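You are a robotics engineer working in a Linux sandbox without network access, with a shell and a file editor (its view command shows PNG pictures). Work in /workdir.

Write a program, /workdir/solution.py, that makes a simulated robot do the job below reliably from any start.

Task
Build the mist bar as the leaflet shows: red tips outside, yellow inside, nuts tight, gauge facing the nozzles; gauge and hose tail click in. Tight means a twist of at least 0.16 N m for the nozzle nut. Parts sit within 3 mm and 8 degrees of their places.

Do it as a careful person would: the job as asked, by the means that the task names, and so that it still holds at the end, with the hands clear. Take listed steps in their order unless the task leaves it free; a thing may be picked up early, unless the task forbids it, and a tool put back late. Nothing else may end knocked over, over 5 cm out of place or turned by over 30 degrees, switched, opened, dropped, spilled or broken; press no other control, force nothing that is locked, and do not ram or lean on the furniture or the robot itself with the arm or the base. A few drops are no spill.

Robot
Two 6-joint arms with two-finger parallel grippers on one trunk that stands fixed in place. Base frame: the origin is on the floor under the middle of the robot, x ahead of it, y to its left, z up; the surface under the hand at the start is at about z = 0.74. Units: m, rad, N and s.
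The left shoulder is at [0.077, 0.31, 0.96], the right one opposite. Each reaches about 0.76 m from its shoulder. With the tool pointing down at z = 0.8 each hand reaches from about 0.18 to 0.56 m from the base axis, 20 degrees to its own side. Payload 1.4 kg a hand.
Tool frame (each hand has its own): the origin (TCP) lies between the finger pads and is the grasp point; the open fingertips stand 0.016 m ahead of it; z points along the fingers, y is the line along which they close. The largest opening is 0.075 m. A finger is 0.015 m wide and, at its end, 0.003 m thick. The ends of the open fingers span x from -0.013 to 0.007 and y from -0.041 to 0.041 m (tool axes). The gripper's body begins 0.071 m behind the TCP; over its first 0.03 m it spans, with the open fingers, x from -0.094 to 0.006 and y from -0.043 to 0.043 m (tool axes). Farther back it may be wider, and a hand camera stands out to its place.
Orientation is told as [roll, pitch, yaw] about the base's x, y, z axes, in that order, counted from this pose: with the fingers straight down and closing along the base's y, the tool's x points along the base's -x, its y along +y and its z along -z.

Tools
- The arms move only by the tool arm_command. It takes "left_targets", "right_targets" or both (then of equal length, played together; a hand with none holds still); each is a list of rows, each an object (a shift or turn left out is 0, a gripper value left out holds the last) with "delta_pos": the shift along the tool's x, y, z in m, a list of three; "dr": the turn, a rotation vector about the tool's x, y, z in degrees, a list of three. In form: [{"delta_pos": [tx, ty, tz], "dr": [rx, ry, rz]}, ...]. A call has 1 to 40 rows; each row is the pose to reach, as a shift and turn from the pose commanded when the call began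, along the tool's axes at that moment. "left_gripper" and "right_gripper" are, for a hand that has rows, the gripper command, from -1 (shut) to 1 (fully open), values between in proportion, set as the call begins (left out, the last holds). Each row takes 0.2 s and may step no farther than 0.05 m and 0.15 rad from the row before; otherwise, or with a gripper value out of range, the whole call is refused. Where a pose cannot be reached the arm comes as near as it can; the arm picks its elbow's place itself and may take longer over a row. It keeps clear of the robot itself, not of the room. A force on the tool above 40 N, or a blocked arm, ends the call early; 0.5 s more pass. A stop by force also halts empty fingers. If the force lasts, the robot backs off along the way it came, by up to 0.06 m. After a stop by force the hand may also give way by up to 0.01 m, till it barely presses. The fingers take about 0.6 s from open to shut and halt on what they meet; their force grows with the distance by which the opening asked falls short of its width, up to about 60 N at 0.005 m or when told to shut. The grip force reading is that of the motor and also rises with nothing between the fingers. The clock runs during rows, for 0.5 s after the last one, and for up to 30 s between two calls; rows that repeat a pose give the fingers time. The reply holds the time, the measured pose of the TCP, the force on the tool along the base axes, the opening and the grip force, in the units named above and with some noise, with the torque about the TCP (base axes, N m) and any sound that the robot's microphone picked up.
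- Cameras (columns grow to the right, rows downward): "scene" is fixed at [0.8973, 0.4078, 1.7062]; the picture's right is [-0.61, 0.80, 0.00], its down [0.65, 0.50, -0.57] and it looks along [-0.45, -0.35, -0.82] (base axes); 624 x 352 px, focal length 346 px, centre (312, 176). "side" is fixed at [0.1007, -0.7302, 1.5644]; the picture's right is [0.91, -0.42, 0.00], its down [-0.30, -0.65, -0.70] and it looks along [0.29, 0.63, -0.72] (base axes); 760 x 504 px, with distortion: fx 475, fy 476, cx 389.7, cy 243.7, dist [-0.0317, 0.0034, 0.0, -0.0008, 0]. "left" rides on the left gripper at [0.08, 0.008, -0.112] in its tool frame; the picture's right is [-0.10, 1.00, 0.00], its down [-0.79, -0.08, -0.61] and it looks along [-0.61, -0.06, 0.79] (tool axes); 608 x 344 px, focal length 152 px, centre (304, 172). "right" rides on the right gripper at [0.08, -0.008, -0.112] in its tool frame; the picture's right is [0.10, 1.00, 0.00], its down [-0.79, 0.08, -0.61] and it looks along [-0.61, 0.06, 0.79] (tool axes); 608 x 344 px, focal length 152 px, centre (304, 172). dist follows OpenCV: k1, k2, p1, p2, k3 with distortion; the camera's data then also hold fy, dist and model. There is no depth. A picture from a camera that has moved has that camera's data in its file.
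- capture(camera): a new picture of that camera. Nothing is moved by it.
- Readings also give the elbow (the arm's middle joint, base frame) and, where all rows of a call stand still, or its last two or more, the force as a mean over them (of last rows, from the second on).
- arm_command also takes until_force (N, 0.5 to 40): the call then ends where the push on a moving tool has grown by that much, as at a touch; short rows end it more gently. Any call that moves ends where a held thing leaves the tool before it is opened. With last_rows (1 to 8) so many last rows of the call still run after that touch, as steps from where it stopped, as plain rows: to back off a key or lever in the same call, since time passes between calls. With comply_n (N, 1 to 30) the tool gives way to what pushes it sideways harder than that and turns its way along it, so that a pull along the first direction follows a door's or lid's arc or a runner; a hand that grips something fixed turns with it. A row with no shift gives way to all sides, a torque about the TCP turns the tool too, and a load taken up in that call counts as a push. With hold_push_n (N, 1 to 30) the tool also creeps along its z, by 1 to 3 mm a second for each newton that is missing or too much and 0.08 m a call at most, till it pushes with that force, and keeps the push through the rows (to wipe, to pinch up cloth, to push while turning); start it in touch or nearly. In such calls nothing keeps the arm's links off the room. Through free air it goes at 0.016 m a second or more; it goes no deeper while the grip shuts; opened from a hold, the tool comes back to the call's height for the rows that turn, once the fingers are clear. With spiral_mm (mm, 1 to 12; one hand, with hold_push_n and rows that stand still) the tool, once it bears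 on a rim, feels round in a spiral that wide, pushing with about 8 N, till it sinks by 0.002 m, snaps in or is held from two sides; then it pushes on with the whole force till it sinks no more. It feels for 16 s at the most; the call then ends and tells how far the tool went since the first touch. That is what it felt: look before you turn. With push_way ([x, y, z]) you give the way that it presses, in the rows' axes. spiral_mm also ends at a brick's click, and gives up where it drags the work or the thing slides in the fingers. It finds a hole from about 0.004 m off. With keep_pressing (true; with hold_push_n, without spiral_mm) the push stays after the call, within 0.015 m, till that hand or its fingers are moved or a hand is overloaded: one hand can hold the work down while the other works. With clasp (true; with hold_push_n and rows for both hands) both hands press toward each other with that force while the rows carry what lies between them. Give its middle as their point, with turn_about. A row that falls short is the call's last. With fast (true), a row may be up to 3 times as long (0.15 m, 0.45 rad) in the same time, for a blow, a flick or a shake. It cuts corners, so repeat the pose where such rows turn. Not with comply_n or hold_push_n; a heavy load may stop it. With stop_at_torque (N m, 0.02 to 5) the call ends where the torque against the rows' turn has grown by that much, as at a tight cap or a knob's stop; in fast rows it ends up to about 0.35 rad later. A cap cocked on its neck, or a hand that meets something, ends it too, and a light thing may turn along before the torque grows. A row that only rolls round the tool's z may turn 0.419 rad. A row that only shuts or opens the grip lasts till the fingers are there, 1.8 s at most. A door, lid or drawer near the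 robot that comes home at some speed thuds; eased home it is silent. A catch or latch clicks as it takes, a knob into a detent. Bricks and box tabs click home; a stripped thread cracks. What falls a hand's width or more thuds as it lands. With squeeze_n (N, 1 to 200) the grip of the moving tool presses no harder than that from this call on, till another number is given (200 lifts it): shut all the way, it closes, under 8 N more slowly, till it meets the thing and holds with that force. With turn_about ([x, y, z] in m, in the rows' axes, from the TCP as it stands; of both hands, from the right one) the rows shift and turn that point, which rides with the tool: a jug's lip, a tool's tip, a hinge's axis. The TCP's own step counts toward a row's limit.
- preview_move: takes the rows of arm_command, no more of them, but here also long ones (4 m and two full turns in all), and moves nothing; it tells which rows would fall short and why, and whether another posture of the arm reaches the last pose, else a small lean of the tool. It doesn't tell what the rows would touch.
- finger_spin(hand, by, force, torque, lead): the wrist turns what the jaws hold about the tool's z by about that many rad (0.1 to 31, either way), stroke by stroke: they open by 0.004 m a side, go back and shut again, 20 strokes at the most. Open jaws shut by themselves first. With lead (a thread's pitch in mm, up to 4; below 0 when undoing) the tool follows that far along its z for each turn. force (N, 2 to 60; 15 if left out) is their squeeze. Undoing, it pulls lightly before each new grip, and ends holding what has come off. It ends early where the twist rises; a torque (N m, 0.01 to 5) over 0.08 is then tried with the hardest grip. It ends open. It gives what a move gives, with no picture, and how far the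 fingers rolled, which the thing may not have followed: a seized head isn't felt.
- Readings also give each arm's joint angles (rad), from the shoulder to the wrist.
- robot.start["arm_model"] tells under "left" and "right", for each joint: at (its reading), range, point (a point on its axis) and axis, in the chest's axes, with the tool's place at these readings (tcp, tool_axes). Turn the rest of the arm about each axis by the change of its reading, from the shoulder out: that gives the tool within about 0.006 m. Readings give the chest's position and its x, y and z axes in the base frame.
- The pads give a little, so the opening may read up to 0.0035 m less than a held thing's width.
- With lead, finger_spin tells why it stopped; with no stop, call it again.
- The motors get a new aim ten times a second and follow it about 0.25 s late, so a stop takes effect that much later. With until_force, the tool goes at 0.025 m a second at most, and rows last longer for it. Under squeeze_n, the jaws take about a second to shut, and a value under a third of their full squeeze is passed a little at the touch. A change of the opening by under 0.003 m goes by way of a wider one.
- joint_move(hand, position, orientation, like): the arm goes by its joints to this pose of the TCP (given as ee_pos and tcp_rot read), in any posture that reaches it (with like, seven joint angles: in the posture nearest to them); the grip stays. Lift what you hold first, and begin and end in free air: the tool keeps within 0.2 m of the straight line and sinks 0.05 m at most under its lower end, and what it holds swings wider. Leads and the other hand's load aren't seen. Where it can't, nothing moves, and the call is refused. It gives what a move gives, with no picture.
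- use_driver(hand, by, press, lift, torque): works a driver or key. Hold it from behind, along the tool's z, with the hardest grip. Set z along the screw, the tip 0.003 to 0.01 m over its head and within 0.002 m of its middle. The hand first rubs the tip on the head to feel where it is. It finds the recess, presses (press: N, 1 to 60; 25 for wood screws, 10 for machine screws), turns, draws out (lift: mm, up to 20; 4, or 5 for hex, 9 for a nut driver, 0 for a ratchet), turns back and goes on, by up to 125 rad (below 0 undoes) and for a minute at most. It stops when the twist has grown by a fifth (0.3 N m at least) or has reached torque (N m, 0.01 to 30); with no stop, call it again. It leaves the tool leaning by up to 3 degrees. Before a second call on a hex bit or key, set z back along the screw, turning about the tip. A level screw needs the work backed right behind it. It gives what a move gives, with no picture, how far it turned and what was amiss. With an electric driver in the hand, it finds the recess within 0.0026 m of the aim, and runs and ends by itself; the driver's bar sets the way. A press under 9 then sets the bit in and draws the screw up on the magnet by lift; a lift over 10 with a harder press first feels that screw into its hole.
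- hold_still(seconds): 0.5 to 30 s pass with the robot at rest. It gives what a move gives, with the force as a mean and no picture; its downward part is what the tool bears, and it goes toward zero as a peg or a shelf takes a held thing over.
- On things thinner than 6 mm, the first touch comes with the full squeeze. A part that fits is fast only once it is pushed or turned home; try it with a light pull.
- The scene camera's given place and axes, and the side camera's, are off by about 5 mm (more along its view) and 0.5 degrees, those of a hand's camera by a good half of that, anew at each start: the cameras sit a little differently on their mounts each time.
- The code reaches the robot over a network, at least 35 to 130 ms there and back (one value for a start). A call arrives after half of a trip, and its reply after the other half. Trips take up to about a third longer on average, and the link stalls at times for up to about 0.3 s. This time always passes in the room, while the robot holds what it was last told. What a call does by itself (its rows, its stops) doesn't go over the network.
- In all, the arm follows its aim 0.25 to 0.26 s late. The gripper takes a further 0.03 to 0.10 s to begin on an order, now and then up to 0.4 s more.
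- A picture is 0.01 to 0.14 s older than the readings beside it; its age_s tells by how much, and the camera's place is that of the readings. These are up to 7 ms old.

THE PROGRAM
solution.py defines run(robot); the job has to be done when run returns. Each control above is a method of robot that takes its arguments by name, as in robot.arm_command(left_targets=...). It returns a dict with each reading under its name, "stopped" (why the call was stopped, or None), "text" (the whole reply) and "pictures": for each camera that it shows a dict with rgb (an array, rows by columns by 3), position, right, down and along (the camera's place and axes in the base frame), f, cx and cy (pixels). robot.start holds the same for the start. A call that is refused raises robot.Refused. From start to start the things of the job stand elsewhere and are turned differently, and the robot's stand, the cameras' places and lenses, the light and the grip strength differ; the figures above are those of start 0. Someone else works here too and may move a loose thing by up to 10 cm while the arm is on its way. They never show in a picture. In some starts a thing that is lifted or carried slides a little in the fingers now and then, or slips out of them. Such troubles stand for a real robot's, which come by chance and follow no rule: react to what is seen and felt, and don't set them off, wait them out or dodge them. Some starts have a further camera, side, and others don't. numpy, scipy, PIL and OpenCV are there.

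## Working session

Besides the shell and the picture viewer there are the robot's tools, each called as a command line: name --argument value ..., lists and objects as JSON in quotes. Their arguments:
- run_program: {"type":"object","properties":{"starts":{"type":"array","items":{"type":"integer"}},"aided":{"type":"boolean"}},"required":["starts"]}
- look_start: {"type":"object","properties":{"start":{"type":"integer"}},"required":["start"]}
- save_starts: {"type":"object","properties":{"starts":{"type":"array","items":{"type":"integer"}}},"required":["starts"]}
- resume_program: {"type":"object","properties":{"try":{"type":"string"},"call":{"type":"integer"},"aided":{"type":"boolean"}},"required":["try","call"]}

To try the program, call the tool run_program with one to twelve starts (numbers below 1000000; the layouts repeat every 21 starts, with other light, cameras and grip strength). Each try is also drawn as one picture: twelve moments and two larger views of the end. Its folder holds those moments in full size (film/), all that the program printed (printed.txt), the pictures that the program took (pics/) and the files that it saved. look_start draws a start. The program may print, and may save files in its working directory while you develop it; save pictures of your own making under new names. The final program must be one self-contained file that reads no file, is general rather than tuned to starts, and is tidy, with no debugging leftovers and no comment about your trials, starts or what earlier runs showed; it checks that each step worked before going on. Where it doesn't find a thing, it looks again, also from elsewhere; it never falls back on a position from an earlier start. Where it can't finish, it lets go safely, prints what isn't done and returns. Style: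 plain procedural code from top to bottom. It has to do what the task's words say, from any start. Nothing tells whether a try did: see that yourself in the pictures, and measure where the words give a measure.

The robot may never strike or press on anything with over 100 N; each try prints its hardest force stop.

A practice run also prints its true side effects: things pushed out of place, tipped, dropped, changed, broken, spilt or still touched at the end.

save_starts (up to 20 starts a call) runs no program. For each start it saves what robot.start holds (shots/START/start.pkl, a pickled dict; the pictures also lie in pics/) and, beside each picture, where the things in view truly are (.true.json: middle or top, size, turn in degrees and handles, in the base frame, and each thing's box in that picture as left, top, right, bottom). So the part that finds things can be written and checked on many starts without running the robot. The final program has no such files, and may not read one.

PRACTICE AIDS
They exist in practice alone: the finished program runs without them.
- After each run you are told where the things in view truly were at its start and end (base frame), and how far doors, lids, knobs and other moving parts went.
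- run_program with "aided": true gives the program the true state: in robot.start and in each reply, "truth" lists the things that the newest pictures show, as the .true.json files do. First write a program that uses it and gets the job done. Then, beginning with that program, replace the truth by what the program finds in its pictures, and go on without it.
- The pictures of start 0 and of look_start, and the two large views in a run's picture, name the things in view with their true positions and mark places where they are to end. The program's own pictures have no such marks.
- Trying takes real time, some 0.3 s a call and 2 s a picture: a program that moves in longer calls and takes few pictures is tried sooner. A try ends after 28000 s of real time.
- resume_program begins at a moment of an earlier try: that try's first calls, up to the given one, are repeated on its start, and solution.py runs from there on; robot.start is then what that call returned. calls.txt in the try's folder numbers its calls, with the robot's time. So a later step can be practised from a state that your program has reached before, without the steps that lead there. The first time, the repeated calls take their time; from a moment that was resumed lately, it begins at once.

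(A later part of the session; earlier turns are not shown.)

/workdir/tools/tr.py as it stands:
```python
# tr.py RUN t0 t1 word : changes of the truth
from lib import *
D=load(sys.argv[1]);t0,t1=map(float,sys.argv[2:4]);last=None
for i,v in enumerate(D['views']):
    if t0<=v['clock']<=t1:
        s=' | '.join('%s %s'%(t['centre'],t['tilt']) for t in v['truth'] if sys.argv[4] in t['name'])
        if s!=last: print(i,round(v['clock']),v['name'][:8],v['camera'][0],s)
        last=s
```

run_program --starts '[44,56,79,46,53,75,113,47,51,52]' --aided true

```text
start 44: the program ran to its end; ended at 2752 s after 1229 calls; force stops 0; side effects: none; picture: runs/031_start44/film.png
truly, at the start (base frame, m): mist bar manifold middle [0.521, -0.004, 0.775], turned -87.0 degrees; nozzle strainer middle [0.486, 0.501, 0.755], turned 70.0 degrees; red spray tip middle [0.361, 0.078, 0.749], turned 45.0 degrees; nozzle strainer middle [0.443, 0.374, 0.763], turned -23.0 degrees; yellow spray tip middle [0.486, 0.274, 0.757], turned -136.0 degrees; nozzle strainer middle [0.535, 0.176, 0.763], turned 97.0 degrees; yellow spray tip middle [0.35, 0.002, 0.749], turned 39.0 degrees; nozzle strainer middle [0.342, 0.227, 0.747], turned -87.0 degrees; red spray tip middle [0.388, 0.158, 0.757], turned 3.0 degrees; nozzle nut middle [0.498, -0.368, 0.759], turned 119.0 degrees; nozzle nut middle [0.35, -0.08, 0.751], turned -146.0 degrees; nozzle nut middle [0.547, -0.168, 0.759], turned -31.0 degrees; nozzle nut middle [0.644, -0.189, 0.759], turned -129.0 degrees; pressure gauge middle [0.565, 0.401, 0.787], turned 103.0 degrees; hose tail middle [0.629, -0.249, 0.776], turned 22.0 degrees; white parts board middle [0.489, 0.283, 0.75], turned -84.0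 degrees
truly, at the end (base frame, m): mist bar manifold middle [0.519, -0.004, 0.775], turned -86.0 degrees; red spray tip middle [0.503, -0.092, 0.824], turned 43.0 degrees; nozzle nut middle [0.504, -0.092, 0.814], turned 129.0 degrees; nozzle nut middle [0.493, 0.081, 0.814], turned -117.0 degrees; nozzle nut middle [0.496, 0.023, 0.814], turned -51.0 degrees; nozzle nut middle [0.5, -0.035, 0.814], turned -129.0 degrees; pressure gauge middle [0.565, 0.401, 0.787], turned 103.0 degrees; hose tail middle [0.629, -0.249, 0.776], turned 22.0 degrees; white fittings board middle [0.518, -0.295, 0.749], turned -88.0 degrees; mist bar leaflet middle [0.822, 0.025, 0.873], turned -86.0 degrees; white parts board middle [0.489, 0.283, 0.75], turned -84.0 degrees
TIMEOUT
fitted 12 loose 1
sim 2752 s, real 2997 s, cpu 323 s, 351 views, 290 MB

start 56: the program ran to its end; ended at 2693 s after 1242 calls; force stops 0; side effects: none; picture: runs/031_start56/film.png
truly, at the start (base frame, m): mist bar manifold middle [0.625, -0.002, 0.775], turned 101.0 degrees; nozzle strainer middle [0.616, 0.449, 0.755], turned 122.0 degrees; red spray tip middle [0.552, 0.235, 0.757], turned -147.0 degrees; nozzle strainer middle [0.489, -0.003, 0.755], turned 31.0 degrees; yellow spray tip middle [0.424, -0.066, 0.749], turned -169.0 degrees; nozzle strainer middle [0.395, 0.274, 0.755], turned 178.0 degrees; yellow spray tip middle [0.476, 0.332, 0.757], turned -88.0 degrees; nozzle strainer middle [0.627, 0.377, 0.763], turned -85.0 degrees; red spray tip middle [0.703, 0.158, 0.757], turned 141.0 degrees; nozzle nut middle [0.401, -0.402, 0.751], turned -179.0 degrees; nozzle nut middle [0.561, -0.35, 0.759], turned -88.0 degrees; nozzle nut middle [0.402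, -0.355, 0.751], turned 74.0 degrees; nozzle nut middle [0.493, -0.09, 0.751], turned -63.0 degrees; pressure gauge middle [0.422, 0.449, 0.779], turned -44.0 degrees; hose tail middle [0.69, -0.25, 0.776], turned 20.0 degrees; white parts board middle [0.572, 0.279, 0.75], turned -89.0 degrees
truly, at the end (base frame, m): mist bar manifold middle [0.623, -0.003, 0.775], turned 101.0 degrees; nozzle strainer middle [0.626, 0.086, 0.803], turned 79.0 degrees; red spray tip middle [0.626, 0.086, 0.824], turned -180.0 degrees; nozzle strainer middle [0.66, -0.084, 0.804], turned 14.0 degrees; yellow spray tip middle [0.649, -0.027, 0.824], turned -176.0 degrees; nozzle strainer middle [0.648, -0.027, 0.804], turned 130.0 degrees; yellow spray tip middle [0.638, 0.029, 0.824], turned -62.0 degrees; nozzle strainer middle [0.637, 0.029, 0.804], turned -112.0 degrees; red spray tip middle [0.66, -0.084, 0.824], turned -147.0 degrees; nozzle nut middle [0.66, -0.084, 0.814], turned -155.0 degrees; nozzle nut middle [0.638, 0.03, 0.814], turned -37.0 degrees; nozzle nut middle [0.649, -0.027, 0.814], turned 88.0 degrees; nozzle nut middle [0.626, 0.086, 0.814], turned -114.0 degrees; pressure gauge middle [0.588, -0.069, 0.826], turned 101.0 degrees; hose tail middle [0.565, 0.045, 0.814], turned 53.0 degrees; white fittings board middle [0.576, -0.31, 0.749], turned -92.0 degrees
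fitted 14 loose 0
sim 2693 s, real 3164 s, cpu 265 s, 261 views, 262 MB

start 79: the program ran to its end; ended at 1999 s after 926 calls; force stops 0; side effects: none; picture: runs/031_start79/film.png
truly, at the start (base frame, m): mist bar manifold middle [0.519, -0.106, 0.775], turned 89.0 degrees; nozzle strainer middle [0.694, 0.221, 0.755], turned 18.0 degrees; red spray tip middle [0.399, 0.17, 0.757], turned 103.0 degrees; nozzle strainer middle [0.611, 0.245, 0.763], turned 138.0 degrees; yellow spray tip middle [0.757, 0.126, 0.749], turned 23.0 degrees; nozzle strainer middle [0.35, -0.119, 0.755], turned 175.0 degrees; yellow spray tip middle [0.337, 0.198, 0.749], turned -76.0 degrees; nozzle strainer middle [0.744, 0.18, 0.755], turned -74.0 degrees; red spray tip middle [0.534, 0.111, 0.757], turned 30.0 degrees; nozzle nut middle [0.539, -0.313, 0.759], turned 92.0 degrees; nozzle nut middle [0.418, -0.244, 0.755], turned -176.0 degrees; nozzle nut middle [0.414, -0.548, 0.751], turned 137.0 degrees; nozzle nut middle [0.49, -0.303, 0.759], turned -165.0 degrees; pressure gauge middle [0.599, 0.065, 0.787], turned 128.0 degrees; hose tail middle [0.34, -0.322, 0.768], turned 147.0 degrees; white fittings board middle [0.522, -0.387, 0.749], turned -91.0 degrees
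truly, at the end (base frame, m): mist bar manifold middle [0.518, -0.106, 0.775], turned 89.0 degrees; nozzle strainer middle [0.539, -0.078, 0.804], turned -4.0 degrees; red spray tip middle [0.541, -0.02, 0.824], turned 80.0 degrees; nozzle strainer middle [0.541, -0.02, 0.804], turned 114.0 degrees; yellow spray tip middle [0.538, -0.135, 0.824], turned -21.0 degrees; nozzle strainer middle [0.537, -0.193, 0.804], turned 143.0 degrees; yellow spray tip middle [0.54, -0.077, 0.824], turned -62.0 degrees; nozzle strainer middle [0.538, -0.135, 0.804], turned -106.0 degrees; red spray tip middle [0.537, -0.193, 0.824], turned 6.0 degrees; nozzle nut middle [0.539, -0.135, 0.814], turned 105.0 degrees; nozzle nut middle [0.541, -0.019, 0.814], turned 65.0 degrees; nozzle nut middle [0.537, -0.193, 0.814], turned -171.0 degrees; nozzle nut middle [0.54, -0.077, 0.814], turned -167.0 degrees; pressure gauge middle [0.47, -0.163, 0.826], turned 89.0 degrees; hose tail middle [0.473, -0.047, 0.814], turned -169.0 degrees; white fittings board middle [0.522, -0.387, 0.749], turned -91.0 degrees
fitted 14 loose 0
sim 1998 s, real 2241 s, cpu 202 s, 229 views, 263 MB

start 46: the program ran to its end; ended at 2429 s after 1263 calls; force stops 0; side effects: none; picture: runs/031_start46/film.png
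truly, at the start (base frame, m): mist bar manifold middle [0.593, -0.021, 0.775], turned -95.0 degrees; nozzle strainer middle [0.679, 0.257, 0.763], turned -94.0 degrees; red spray tip middle [0.397, 0.269, 0.749], turned 147.0 degrees; nozzle strainer middle [0.402, 0.368, 0.755], turned 119.0 degrees; yellow spray tip middle [0.41, 0.028, 0.749], turned 149.0 degrees; nozzle strainer middle [0.392, -0.119, 0.755], turned 91.0 degrees; yellow spray tip middle [0.37, 0.21, 0.749], turned -159.0 degrees; nozzle strainer middle [0.591, 0.169, 0.763], turned -19.0 degrees; red spray tip middle [0.651, 0.352, 0.757], turned -128.0 degrees; nozzle nut middle [0.462, -0.098, 0.751], turned 111.0 degrees; nozzle nut middle [0.49, -0.389, 0.759], turned 76.0 degrees; nozzle nut middle [0.441, -0.49, 0.751], turned -116.0 degrees; nozzle nut middle [0.575, -0.354, 0.759], turned -37.0 degrees; pressure gauge middle [0.474, -0.046, 0.779], turned 7.0 degrees; hose tail middle [0.674, -0.274, 0.776], turned 114.0 degrees; white fittings board middle [0.557, -0.295, 0.749], turned -90.0 degrees
truly, at the end (base frame, m): mist bar manifold middle [0.591, -0.022, 0.775], turned -95.0 degrees; nozzle strainer middle [0.563, -0.107, 0.804], turned 89.0 degrees; red spray tip middle [0.563, -0.107, 0.824], turned 75.0 degrees; nozzle strainer middle [0.578, 0.067, 0.803], turned 83.0 degrees; yellow spray tip middle [0.568, -0.049, 0.824], turned 158.0 degrees; yellow spray tip middle [0.573, 0.009, 0.824], turned -175.0 degrees; nozzle strainer middle [0.572, 0.008, 0.804], turned -29.0 degrees; red spray tip middle [0.578, 0.066, 0.824], turned -168.0 degrees; nozzle nut middle [0.577, 0.067, 0.814], turned -69.0 degrees; nozzle nut middle [0.568, -0.049, 0.814], turned 82.0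 degrees; nozzle nut middle [0.563, -0.107, 0.814], turned -99.0 degrees; nozzle nut middle [0.573, 0.009, 0.814], turned -34.0 degrees; pressure gauge middle [0.643, 0.032, 0.826], turned -95.0 degrees; hose tail middle [0.633, -0.083, 0.814], turned 139.0 degrees; white fittings board middle [0.557, -0.295, 0.749], turned -90.0 degrees; white parts board middle [0.573, 0.276, 0.75], turned -93.0 degrees
fitted 14 loose 0
sim 2429 s, real 2917 s, cpu 214 s, 258 views, 268 MB

start 53: the program ran to its end; ended at 1752 s after 833 calls; force stops 0; side effects: none; picture: runs/031_start53/film.png
truly, at the start (base frame, m): mist bar manifold middle [0.517, 0.195, 0.775], turned -90.0 degrees; nozzle strainer middle [0.65, 0.475, 0.763], turned -52.0 degrees; red spray tip middle [0.56, 0.497, 0.757], turned 10.0 degrees; nozzle strainer middle [0.33, 0.207, 0.755], turned 103.0 degrees; yellow spray tip middle [0.507, 0.397, 0.757], turned 5.0 degrees; nozzle strainer middle [0.438, 0.658, 0.755], turned 119.0 degrees; yellow spray tip middle [0.422, 0.252, 0.749], turned -8.0 degrees; nozzle strainer middle [0.372, 0.343, 0.747], turned -75.0 degrees; red spray tip middle [0.398, 0.155, 0.749], turned 112.0 degrees; nozzle nut middle [0.436, -0.213, 0.759], turned 131.0 degrees; nozzle nut middle [0.648, 0.239, 0.751], turned 158.0 degrees; nozzle nut middle [0.391, 0.197, 0.751], turned -1.0 degrees; nozzle nut middle [0.646, -0.115, 0.759], turned -7.0 degrees; pressure gauge middle [0.402, 0.573, 0.787], turned -95.0 degrees; hose tail middle [0.597, -0.095, 0.776], turned 52.0 degrees; white fittings board middle [0.525, -0.116, 0.749], turned -86.0 degrees
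truly, at the end (base frame, m): mist bar manifold middle [0.516, 0.194, 0.775], turned -90.0 degrees; nozzle strainer middle [0.494, 0.223, 0.804], turned -82.0 degrees; red spray tip middle [0.495, 0.281, 0.824], turned -11.0 degrees; nozzle strainer middle [0.495, 0.107, 0.804], turned 94.0 degrees; yellow spray tip middle [0.495, 0.223, 0.824], turned -9.0 degrees; nozzle strainer middle [0.495, 0.281, 0.804], turned 74.0 degrees; yellow spray tip middle [0.495, 0.165, 0.824], turned -31.0 degrees; nozzle strainer middle [0.495, 0.165, 0.804], turned -33.0 degrees; red spray tip middle [0.495, 0.107, 0.824], turned 128.0 degrees; nozzle nut middle [0.495, 0.107, 0.814], turned 153.0 degrees; nozzle nut middle [0.495, 0.281, 0.814], turned 170.0 degrees; nozzle nut middle [0.495, 0.223, 0.814], turned 20.0 degrees; nozzle nut middle [0.495, 0.165, 0.814], turned -8.0 degrees; pressure gauge middle [0.563, 0.252, 0.826], turned -90.0 degrees; hose tail middle [0.563, 0.136, 0.814], turned 90.0 degrees; white parts board middle [0.52, 0.475, 0.75], turned -89.0 degrees
fitted 14 loose 0
sim 1752 s, real 1960 s, cpu 195 s, 203 views, 261 MB

start 75: the program ran to its end; ended at 2584 s after 1391 calls; force stops 0; side effects: none; picture: runs/031_start75/film.png
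truly, at the start (base frame, m): mist bar manifold middle [0.589, -0.008, 0.775], turned 6.0 degrees; nozzle strainer middle [0.495, 0.358, 0.763], turned -31.0 degrees; red spray tip middle [0.485, 0.433, 0.749], turned -70.0 degrees; nozzle strainer middle [0.705, 0.185, 0.755], turned -66.0 degrees; yellow spray tip middle [0.394, 0.107, 0.749], turned -76.0 degrees; nozzle strainer middle [0.601, 0.112, 0.763], turned -47.0 degrees; yellow spray tip middle [0.537, 0.34, 0.757], turned 92.0 degrees; nozzle strainer middle [0.587, 0.294, 0.763], turned -157.0 degrees; red spray tip middle [0.491, -0.144, 0.749], turned 49.0 degrees; nozzle nut middle [0.428, -0.029, 0.751], turned 176.0 degrees; nozzle nut middle [0.562, -0.304, 0.759], turned 127.0 degrees; nozzle nut middle [0.403, -0.324, 0.751], turned -83.0 degrees; nozzle nut middle [0.518, -0.551, 0.751], turned -178.0 degrees; pressure gauge middle [0.789, 0.249, 0.779], turned -25.0 degrees; hose tail middle [0.423, -0.142, 0.768], turned 37.0 degrees; white fittings board middle [0.585, -0.315, 0.749], turned -90.0 degrees
truly, at the end (base frame, m): mist bar manifold middle [0.588, -0.011, 0.775], turned 6.0 degrees; nozzle strainer middle [0.676, -0.023, 0.804], turned -69.0 degrees; red spray tip middle [0.676, -0.023, 0.824], turned -118.0 degrees; nozzle strainer middle [0.56, -0.035, 0.803], turned -85.0 degrees; nozzle strainer middle [0.504, -0.04, 0.804], turned -72.0 degrees; yellow spray tip middle [0.618, -0.028, 0.824], turned 82.0 degrees; nozzle strainer middle [0.618, -0.029, 0.804], turned 178.0 degrees; red spray tip middle [0.504, -0.04, 0.824], turned 69.0 degrees; nozzle nut middle [0.676, -0.023, 0.814], turned 154.0 degrees; nozzle nut middle [0.619, -0.029, 0.814], turned 107.0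 degrees; nozzle nut middle [0.561, -0.035, 0.814], turned -138.0 degrees; nozzle nut middle [0.503, -0.04, 0.814], turned -152.0 degrees; pressure gauge middle [0.525, 0.03, 0.826], turned 5.0 degrees; hose tail middle [0.641, 0.042, 0.814], turned 79.0 degrees; white fittings board middle [0.585, -0.315, 0.749], turned -90.0 degrees; white parts board middle [0.557, 0.235, 0.75], turned -90.0 degrees
fitted 14 loose 0
sim 2584 s, real 3228 s, cpu 226 s, 250 views, 260 MB

start 113: the program ran to its end; ended at 3203 s after 1532 calls; force stops 0; side effects: none; picture: runs/031_start113/film.png
truly, at the start (base frame, m): mist bar manifold middle [0.495, 0.048, 0.775], turned -138.0 degrees; nozzle strainer middle [0.788, 0.465, 0.755], turned -109.0 degrees; red spray tip middle [0.773, 0.237, 0.757], turned 114.0 degrees; nozzle strainer middle [0.511, 0.227, 0.755], turned -99.0 degrees; yellow spray tip middle [0.748, 0.132, 0.757], turned -118.0 degrees; nozzle strainer middle [0.761, 0.402, 0.763], turned 78.0 degrees; yellow spray tip middle [0.581, 0.183, 0.749], turned 71.0 degrees; nozzle strainer middle [0.546, -0.068, 0.755], turned 106.0 degrees; red spray tip middle [0.723, 0.372, 0.757], turned -50.0 degrees; nozzle nut middle [0.503, -0.112, 0.751], turned 170.0 degrees; nozzle nut middle [0.229, -0.16, 0.759], turned 54.0 degrees; nozzle nut middle [0.348, 0.138, 0.751], turned 22.0 degrees; nozzle nut middle [0.364, -0.087, 0.759], turned 47.0 degrees; pressure gauge middle [0.795, 0.178, 0.787], turned 120.0 degrees; hose tail middle [0.451, 0.168, 0.768], turned -90.0 degrees; white fittings board middle [0.286, -0.165, 0.749], turned -133.0 degrees
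truly, at the end (base frame, m): mist bar manifold middle [0.493, 0.048, 0.775], turned -137.0 degrees; red spray tip middle [0.415, 0.004, 0.824], turned 43.0 degrees; yellow spray tip middle [0.458, 0.044, 0.824], turned -128.0 degrees; yellow spray tip middle [0.5, 0.083, 0.824], turned 90.0 degrees; red spray tip middle [0.543, 0.122, 0.824], turned -66.0 degrees; nozzle nut middle [0.458, 0.044, 0.814], turned -165.0 degrees; nozzle nut middle [0.415, 0.005, 0.814], turned 1.0 degrees; nozzle nut middle [0.543, 0.123, 0.814], turned 11.0 degrees; nozzle nut middle [0.5, 0.083, 0.814], turned 65.0 degrees; pressure gauge middle [0.456, -0.374, 0.78], turned -150.0 degrees; hose tail middle [0.482, -0.026, 0.814], turned -115.0 degrees; white fittings board middle [0.286, -0.165, 0.749], turned -133.0 degrees
Not done: put in gauge
fitted 13 loose 0
sim 3203 s, real 3543 s, cpu 338 s, 407 views, 310 MB

start 47: the program ran to its end; ended at 2262 s after 980 calls; force stops 0; side effects: none; picture: runs/031_start47/film.png
truly, at the start (base frame, m): mist bar manifold middle [0.582, 0.082, 0.775], turned -94.0 degrees; nozzle strainer middle [0.488, 0.464, 0.763], turned -176.0 degrees; red spray tip middle [0.379, 0.434, 0.757], turned 102.0 degrees; nozzle strainer middle [0.448, 0.184, 0.755], turned 79.0 degrees; yellow spray tip middle [0.514, 0.361, 0.757], turned 95.0 degrees; nozzle strainer middle [0.443, 0.22, 0.755], turned -177.0 degrees; yellow spray tip middle [0.544, 0.445, 0.757], turned -144.0 degrees; nozzle strainer middle [0.621, 0.277, 0.763], turned -147.0 degrees; red spray tip middle [0.406, 0.574, 0.749], turned -13.0 degrees; nozzle nut middle [0.578, -0.108, 0.759], turned -23.0 degrees; nozzle nut middle [0.482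, -0.298, 0.759], turned -79.0 degrees; nozzle nut middle [0.425, 0.134, 0.751], turned 33.0 degrees; nozzle nut middle [0.539, -0.329, 0.759], turned -175.0 degrees; pressure gauge middle [0.381, 0.2, 0.779], turned -144.0 degrees; hose tail middle [0.318, -0.134, 0.752], turned -84.0 degrees; white fittings board middle [0.514, -0.224, 0.749], turned -85.0 degrees
truly, at the end (base frame, m): mist bar manifold middle [0.58, 0.081, 0.775], turned -93.0 degrees; nozzle strainer middle [0.564, 0.169, 0.804], turned 154.0 degrees; red spray tip middle [0.553, -0.004, 0.824], turned 55.0 degrees; nozzle strainer middle [0.553, -0.004, 0.803], turned -7.0 degrees; yellow spray tip middle [0.557, 0.054, 0.824], turned 61.0 degrees; nozzle strainer middle [0.556, 0.054, 0.804], turned -127.0 degrees; yellow spray tip middle [0.561, 0.112, 0.824], turned 174.0 degrees; nozzle strainer middle [0.561, 0.111, 0.804], turned -159.0 degrees; red spray tip middle [0.564, 0.169, 0.824], turned -68.0 degrees; nozzle nut middle [0.56, 0.112, 0.814], turned -1.0 degrees; nozzle nut middle [0.557, 0.054, 0.814], turned -22.0 degrees; nozzle nut middle [0.564, 0.17, 0.814], turned 55.0 degrees; nozzle nut middle [0.553, -0.004, 0.814], turned 143.0 degrees; pressure gauge middle [0.63, 0.137, 0.826], turned -94.0 degrees; hose tail middle [0.623, 0.021, 0.814], turned 94.0 degrees; white parts board middle [0.507, 0.385, 0.75], turned -90.0 degrees
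fitted 14 loose 0
sim 2262 s, real 2734 s, cpu 273 s, 236 views, 261 MB

start 51: the program ran to its end; ended at 2095 s after 990 calls; force stops 0; side effects: none; picture: runs/031_start51/film.png
truly, at the start (base frame, m): mist bar manifold middle [0.395, -0.21, 0.775], turned 87.0 degrees; nozzle strainer middle [0.291, 0.258, 0.755], turned -126.0 degrees; red spray tip middle [0.552, 0.063, 0.749], turned -75.0 degrees; nozzle strainer middle [0.461, 0.218, 0.747], turned 1.0 degrees; yellow spray tip middle [0.568, -0.094, 0.749], turned 146.0 degrees; nozzle strainer middle [0.504, 0.031, 0.763], turned 57.0 degrees; yellow spray tip middle [0.54, -0.184, 0.749], turned -87.0 degrees; nozzle strainer middle [0.283, -0.152, 0.755], turned 46.0 degrees; red spray tip middle [0.444, 0.163, 0.757], turned 148.0 degrees; nozzle nut middle [0.504, -0.27, 0.751], turned 25.0 degrees; nozzle nut middle [0.268, -0.243, 0.751], turned -160.0 degrees; nozzle nut middle [0.387, -0.393, 0.759], turned 164.0 degrees; nozzle nut middle [0.3, -0.628, 0.759], turned -39.0 degrees; pressure gauge middle [0.388, 0.28, 0.779], turned -76.0 degrees; hose tail middle [0.411, -0.587, 0.776], turned -174.0 degrees; white fittings board middle [0.399, -0.522, 0.749], turned -72.0 degrees
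truly, at the end (base frame, m): mist bar manifold middle [0.395, -0.21, 0.775], turned 87.0 degrees; red spray tip middle [0.412, -0.297, 0.824], turned -114.0 degrees; yellow spray tip middle [0.417, -0.182, 0.824], turned 128.0 degrees; yellow spray tip middle [0.414, -0.24, 0.824], turned -117.0 degrees; nozzle strainer middle [0.411, -0.298, 0.804], turned -25.0 degrees; red spray tip middle [0.42, -0.124, 0.824], turned 120.0 degrees; nozzle nut middle [0.417, -0.182, 0.814], turned 67.0 degrees; nozzle nut middle [0.42, -0.124, 0.814], turned 60.0 degrees; nozzle nut middle [0.415, -0.24, 0.814], turned 171.0 degrees; nozzle nut middle [0.412, -0.298, 0.814], turned 8.0 degrees; pressure gauge middle [0.345, -0.266, 0.826], turned 87.0 degrees; hose tail middle [0.351, -0.15, 0.814], turned -109.0 degrees; white fittings board middle [0.399, -0.522, 0.749], turned -72.0 degrees
fitted 14 loose 0
sim 2095 s, real 2292 s, cpu 237 s, 243 views, 285 MB

start 52: the program ran to its end; ended at 2012 s after 918 calls; force stops 0; side effects: none; picture: runs/031_start52/film.png
truly, at the start (base frame, m): mist bar manifold middle [0.581, 0.036, 0.775], turned -89.0 degrees; nozzle strainer middle [0.441, 0.149, 0.755], turned 66.0 degrees; red spray tip middle [0.516, 0.191, 0.749], turned -155.0 degrees; nozzle strainer middle [0.444, 0.08, 0.755], turned 11.0 degrees; yellow spray tip middle [0.513, 0.527, 0.749], turned -19.0 degrees; nozzle strainer middle [0.482, 0.088, 0.755], turned 3.0 degrees; yellow spray tip middle [0.642, 0.405, 0.757], turned -154.0 degrees; nozzle strainer middle [0.665, 0.275, 0.763], turned 78.0 degrees; red spray tip middle [0.385, 0.287, 0.749], turned -18.0 degrees; nozzle nut middle [0.698, 0.162, 0.751], turned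 126.0 degrees; nozzle nut middle [0.514, -0.423, 0.751], turned 65.0 degrees; nozzle nut middle [0.396, -0.06, 0.751], turned 169.0 degrees; nozzle nut middle [0.376, -0.322, 0.751], turned -82.0 degrees; pressure gauge middle [0.408, 0.463, 0.779], turned 49.0 degrees; hose tail middle [0.546, -0.329, 0.776], turned 19.0 degrees; white parts board middle [0.557, 0.335, 0.75], turned -90.0 degrees
truly, at the end (base frame, m): mist bar manifold middle [0.579, 0.035, 0.775], turned -89.0 degrees; nozzle strainer middle [0.558, 0.063, 0.804], turned 68.0 degrees; red spray tip middle [0.56, -0.053, 0.824], turned -91.0 degrees; nozzle strainer middle [0.559, -0.052, 0.804], turned 11.0 degrees; yellow spray tip middle [0.557, 0.063, 0.824], turned -39.0 degrees; nozzle strainer middle [0.558, 0.005, 0.804], turned -3.0 degrees; yellow spray tip middle [0.558, 0.005, 0.824], turned 170.0 degrees; nozzle strainer middle [0.556, 0.121, 0.804], turned 57.0 degrees; red spray tip middle [0.557, 0.121, 0.824], turned -41.0 degrees; nozzle nut middle [0.556, 0.121, 0.814], turned 126.0 degrees; nozzle nut middle [0.56, -0.053, 0.814], turned 103.0 degrees; nozzle nut middle [0.557, 0.063, 0.814], turned -133.0 degrees; nozzle nut middle [0.559, 0.005, 0.814], turned -79.0 degrees; pressure gauge middle [0.625, 0.094, 0.826], turned -90.0 degrees; hose tail middle [0.627, -0.022, 0.814], turned 58.0 degrees; white parts board middle [0.557, 0.335, 0.75], turned -90.0 degrees
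fitted 14 loose 0
sim 2012 s, real 2304 s, cpu 216 s, 216 views, 263 MB
```

```bash
cd /workdir; tools/g 031_start44 1800 2760 "STEP|stroke|turned|seated|furn|!" | head -50; CAL=zzz tools/g 031_start44 1850 2200 " cal " | head -40
```

```text
1804 stroke right 40 32 risk 0
1823 turned 1106 True
1828 stroke right 40 32 risk 0
1838 turned 1108 True
1849 seated? 0.61 0.79 [-0.4 -0.3 1.2 -5. 4. 0.] TRUE [-0.2 0.2 -0.] tilt 0 yaw -129.0
1849 STEP 11 nut tighten call 919
1849 stroke right 41 20 risk 0
1868 turned 140 False
1882 turned 280 False
1896 turned 420 False
1909 turned 559 False
1915 stroke right 41 20 risk 0
1935 turned 698 False
1949 turned 837 False
1963 turned 977 False
1986 turned 1099 True
1990 stroke right 41 20 risk 0
2006 stroke right 41 20 risk 0
2032 stroke right 41 20 risk 0
2067 stroke right 41 20 risk 0
2114 stroke right 41 20 risk 0
2201 furniture 1 2 13
2223 seated? 0.64 0.88 [-0.5 -1.3 -3.1 -8.5 18.2 0.1] TRUE [-0.1 0.6 -5.] tilt 0 yaw 129.0
2233 seated? 0.61 0.83 [-0.3 -0.2 -4.1 0.9 24.2 0.1] TRUE [-0.1 0.6 -5.] tilt 0 yaw 129.0
2237 seated? 0.59 0.77 [-0.3 -0.3 -3.8 16.8 13.4 -0.] TRUE [-0.1 0.5 -5.] tilt 0 yaw 129.0
2248 seated? 0.66 0.60 [-0.6 -0.2 -2.4 29. 13. -0.] TRUE [-0.1 0.5 -2.5] tilt 0 yaw 129.0
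2248 STEP 11 nut tighten call 1064
2248 stroke right 41 20 risk 0
2262 stroke right 41 20 risk 0
2287 stroke right 41 20 risk 0
2322 stroke right 41 20 risk 0
2370 stroke right 41 20 risk 0
2455 furniture 1 2 13
2476 seated? 0.65 0.88 [-0.4 -1.4 -2.6 7.8 0.6 -0.] TRUE [-0.1 0.6 -5.] tilt 0 yaw 129.0
2486 seated? 0.63 0.83 [-0. -0.4 -3.6 1.3 0.2 -0.] TRUE [-0.1 0.6 -5.] tilt 0 yaw 129.0
2490 seated? 0.62 0.79 [-0. -0.4 -3.6 2.9 -0.6 -0.] TRUE [-0.1 0.5 -5.] tilt 0 yaw 129.0
2496 seated? 0.65 0.65 [-0.5 -0.1 -2.3 43.2 12.3 -0.3] TRUE [-0.1 0.5 -2.5] tilt 0 yaw 129.0
2496 STEP 11 nut tighten call 1146
2496 stroke right 41 20 risk 0
2510 stroke right 41 20 risk 0
2536 stroke right 41 20 risk 0
2572 stroke right 41 20 risk 0
2618 stroke right 41 20 risk 0
2703 furniture 1 2 13
2725 seated? 0.68 0.89 [-0.7 -1.5 -2.5 1.9 12.1 -0.] TRUE [-0.1 0.6 -5.] tilt 0 yaw 129.0
2735 seated? 0.63 0.83 [-0.2 -0.7 -3.6 -10.2 8.7 0.1] TRUE [-0.1 0.6 -5.] tilt 0 yaw 129.0
2740 seated? 0.63 0.78 [-0.1 -0.5 -3.6 -2.3 5.3 0.] TRUE [-0.1 0.5 -5.] tilt 0 yaw 129.0
2745 seated? 0.61 0.67 [-0.6 -0.3 -2.1 22.7 37.8 0.1] TRUE [-0.1 0.5 -2.5] tilt 0 yaw 129.0
2745 STEP 11 nut tighten call 1228
2745 stroke right 41 20 risk 0
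1858 cal right 0.71 455 [0.6 -0.3 -0.2 -2. -1.3 -0.4] chi 0
1926 cal right 0.70 490 [0.4 -0.2 -0. -1.1 -0.7 -0.1] chi 0
1999 cal right none
2006 cal right 0.54 505 [2. 0.6 -1.1 -0.7 -6.1 -5.2] chi 6
2014 cal right none
2021 cal right 0.56 486 [-0.2 0.2 0.1 2.5 0.1 -4.1] chi 2
2032 cal right 0.55 239 [0.9 -1.7 -1.4 -4.3 -3.2 1.3] chi 4
2039 cal right none
2046 cal right 0.56 480 [-0.4 0.5 0.2 2.7 0.3 -3.1] chi 1
2057 cal right 0.57 225 [1. -1.1 -0.6 -3.1 -2.2 2.5] chi 2
2067 cal right 0.64 507 [-0.1 1.9 0. 2.4 0.8 -0.3] chi 2
2076 cal right none
2083 cal right 0.56 499 [-1.1 -0.3 -0.1 -0.6 0.2 -1.5] chi 2
2094 cal right 0.58 264 [0.6 -0.8 -0.5 -1.6 -0.9 4.3] chi 2
2104 cal right 0.64 532 [-0.9 0.4 -0. 0.7 1.3 2.] chi 1
2114 cal right 0.58 361 [-0.1 -1. -0.2 0.1 -1.1 4.] chi 1
```

```bash
cd /workdir; grep -m1 "STEP 13" runs/031_start113/out.txt; python tools/tr.py 031_start113 0 3300 gauge | tail -8;  tools/g 031_start113 2700 3300 "." "nudge|refine|dial|twist|push|fingers|turned" | tail -40
```

```text
2453 STEP 13 gauge put_in call 1194
367 2913 look_fro l [0.279, -0.043, 0.787] 0
372 2946 regard l [0.278, -0.04, 0.809] 0
373 2950 regard l [0.277, -0.038, 0.805] 0
374 2965 look_fro l [0.277, -0.039, 0.787] 0
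378 2989 regard l [0.276, -0.038, 0.808] 1
379 2993 regard l [0.281, -0.041, 0.788] 4
380 3009 look_fro l [0.221, -0.14, 0.759] 90
406 3182 regard r [0.453, -0.374, 0.797] 2
2946 bring cost inf
2946 bring cost 0.3
2950 held 0.49 0.48 0.81 [-0.5 0.3 0. -1.6] [-0.4 0.3 -0. -19.9] 0.0214 err [-2.3 -1.3 0.1] tilt 0 yaw 91.0
2950 bring cost 0.3
2955 lower -3.0 0.0
2960 set down err [-1.1 -1.7 0.5] tilt 0 yaw 90.0
2960 STEP 13 gauge put_in call 1443
2960 route gauge left tilt 62 cost 0.3 5.6 slant 0.0 side 2 
2970 locate gauge 1.37 0.65 0.72 1 err [-1.6 -0.2 0.7] tilt 0 yaw 90.0
2970 route gauge left tilt 62 cost 0.3 5.6 slant 0.0 side 2 
2978 take 0 [-1.8 0.3 -39.5] err [-2.2 -0.9 0.6] tilt 0 yaw 90.0
2981 take 1 [0.3 0.3 -0.] err [-1.2 -0.9 0.4] tilt 0 yaw 90.0
2986 gap 0.0219 0.0216 [-0.3 0.2 56.7]
2989 held 0.48 0.47 0.81 [-0.5 0.4 -0. -0.9] [-0.5 0.3 -0.1 -9.2] 0.0214 err [-0.3 -0.1 0.5] tilt 1 yaw 90.0
2989 bring cost inf
2989 bring cost 0.3
2993 held 0.34 0.34 0.15 [2.8 0.2 -0.2 -0.2] [3. 0.2 -0.5 -33.7] 0.0212 err [-2.3 -3.8 22.3] tilt 4 yaw 90.0
2993 bring cost 0.3
2998 lower -3.0 20.1
3003 set down err [54.9 99.3 28.5] tilt 90 yaw -96.0
3003 STEP 13 gauge put_in call 1463
3003 route gauge left tilt 62 cost 0.3 5.6 slant 0.0 side 2 
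3014 locate gauge 0.09 0.10 0.00 0 err [50.7 95.3 26.4] tilt 90 yaw -96.0
3023 locate gauge 0.08 0.09 0.00 0 err [57.7 102.4 26.5] tilt 90 yaw -96.0
3023 GONE gauge [0.276 -0.042 0.766] False
3108 furniture 1 2 13
3108 parts 1 g1.2@0.198,-0.137/88
3108 STEP 13 gauge put_in call 1505
3108 route gauge right tilt 62 cost 1.2 9.4 slant 0.0 side 3 VIA [0.312 0.038 0.74] 0
3139 locate gauge 1.31 0.64 0.72 89 err [-1.3 0.6 2.6] tilt 90 yaw -96.0
3139 route gauge right tilt 60 cost 0.4 8.7 slant 0.0 side 1 VIA [0.452 -0.378 0.74] 0
3158 take 0 [-0.7 -0.6 -25.6] err [-2.9 -0.6 1.9] tilt 90 yaw -96.0
3160 take 1 [0.4 1.3 -0.5] err [-3.3 -0.1 1.] tilt 90 yaw -96.0
3163 take 2 [-0.1 0.2 -0.6] err [-3.3 0.2 0.2] tilt 90 yaw -96.0
3168 gap 0.0497 0.049 [-0. -1. 57.1]
3171 bring cost 0.7
3182 held 0.60 0.61 0.83 [-0.5 0.1 -0.2 1.3] [-0.5 0.1 -0.9 -4.6] 0.0488 err [-2. -2.6 3.] tilt 2 yaw -150.0
3182 bring cost 0.4
3187 lower -3.0 1.0
3191 set down err [-3.5 -3.4 -0.5] tilt 0 yaw -150.0
```

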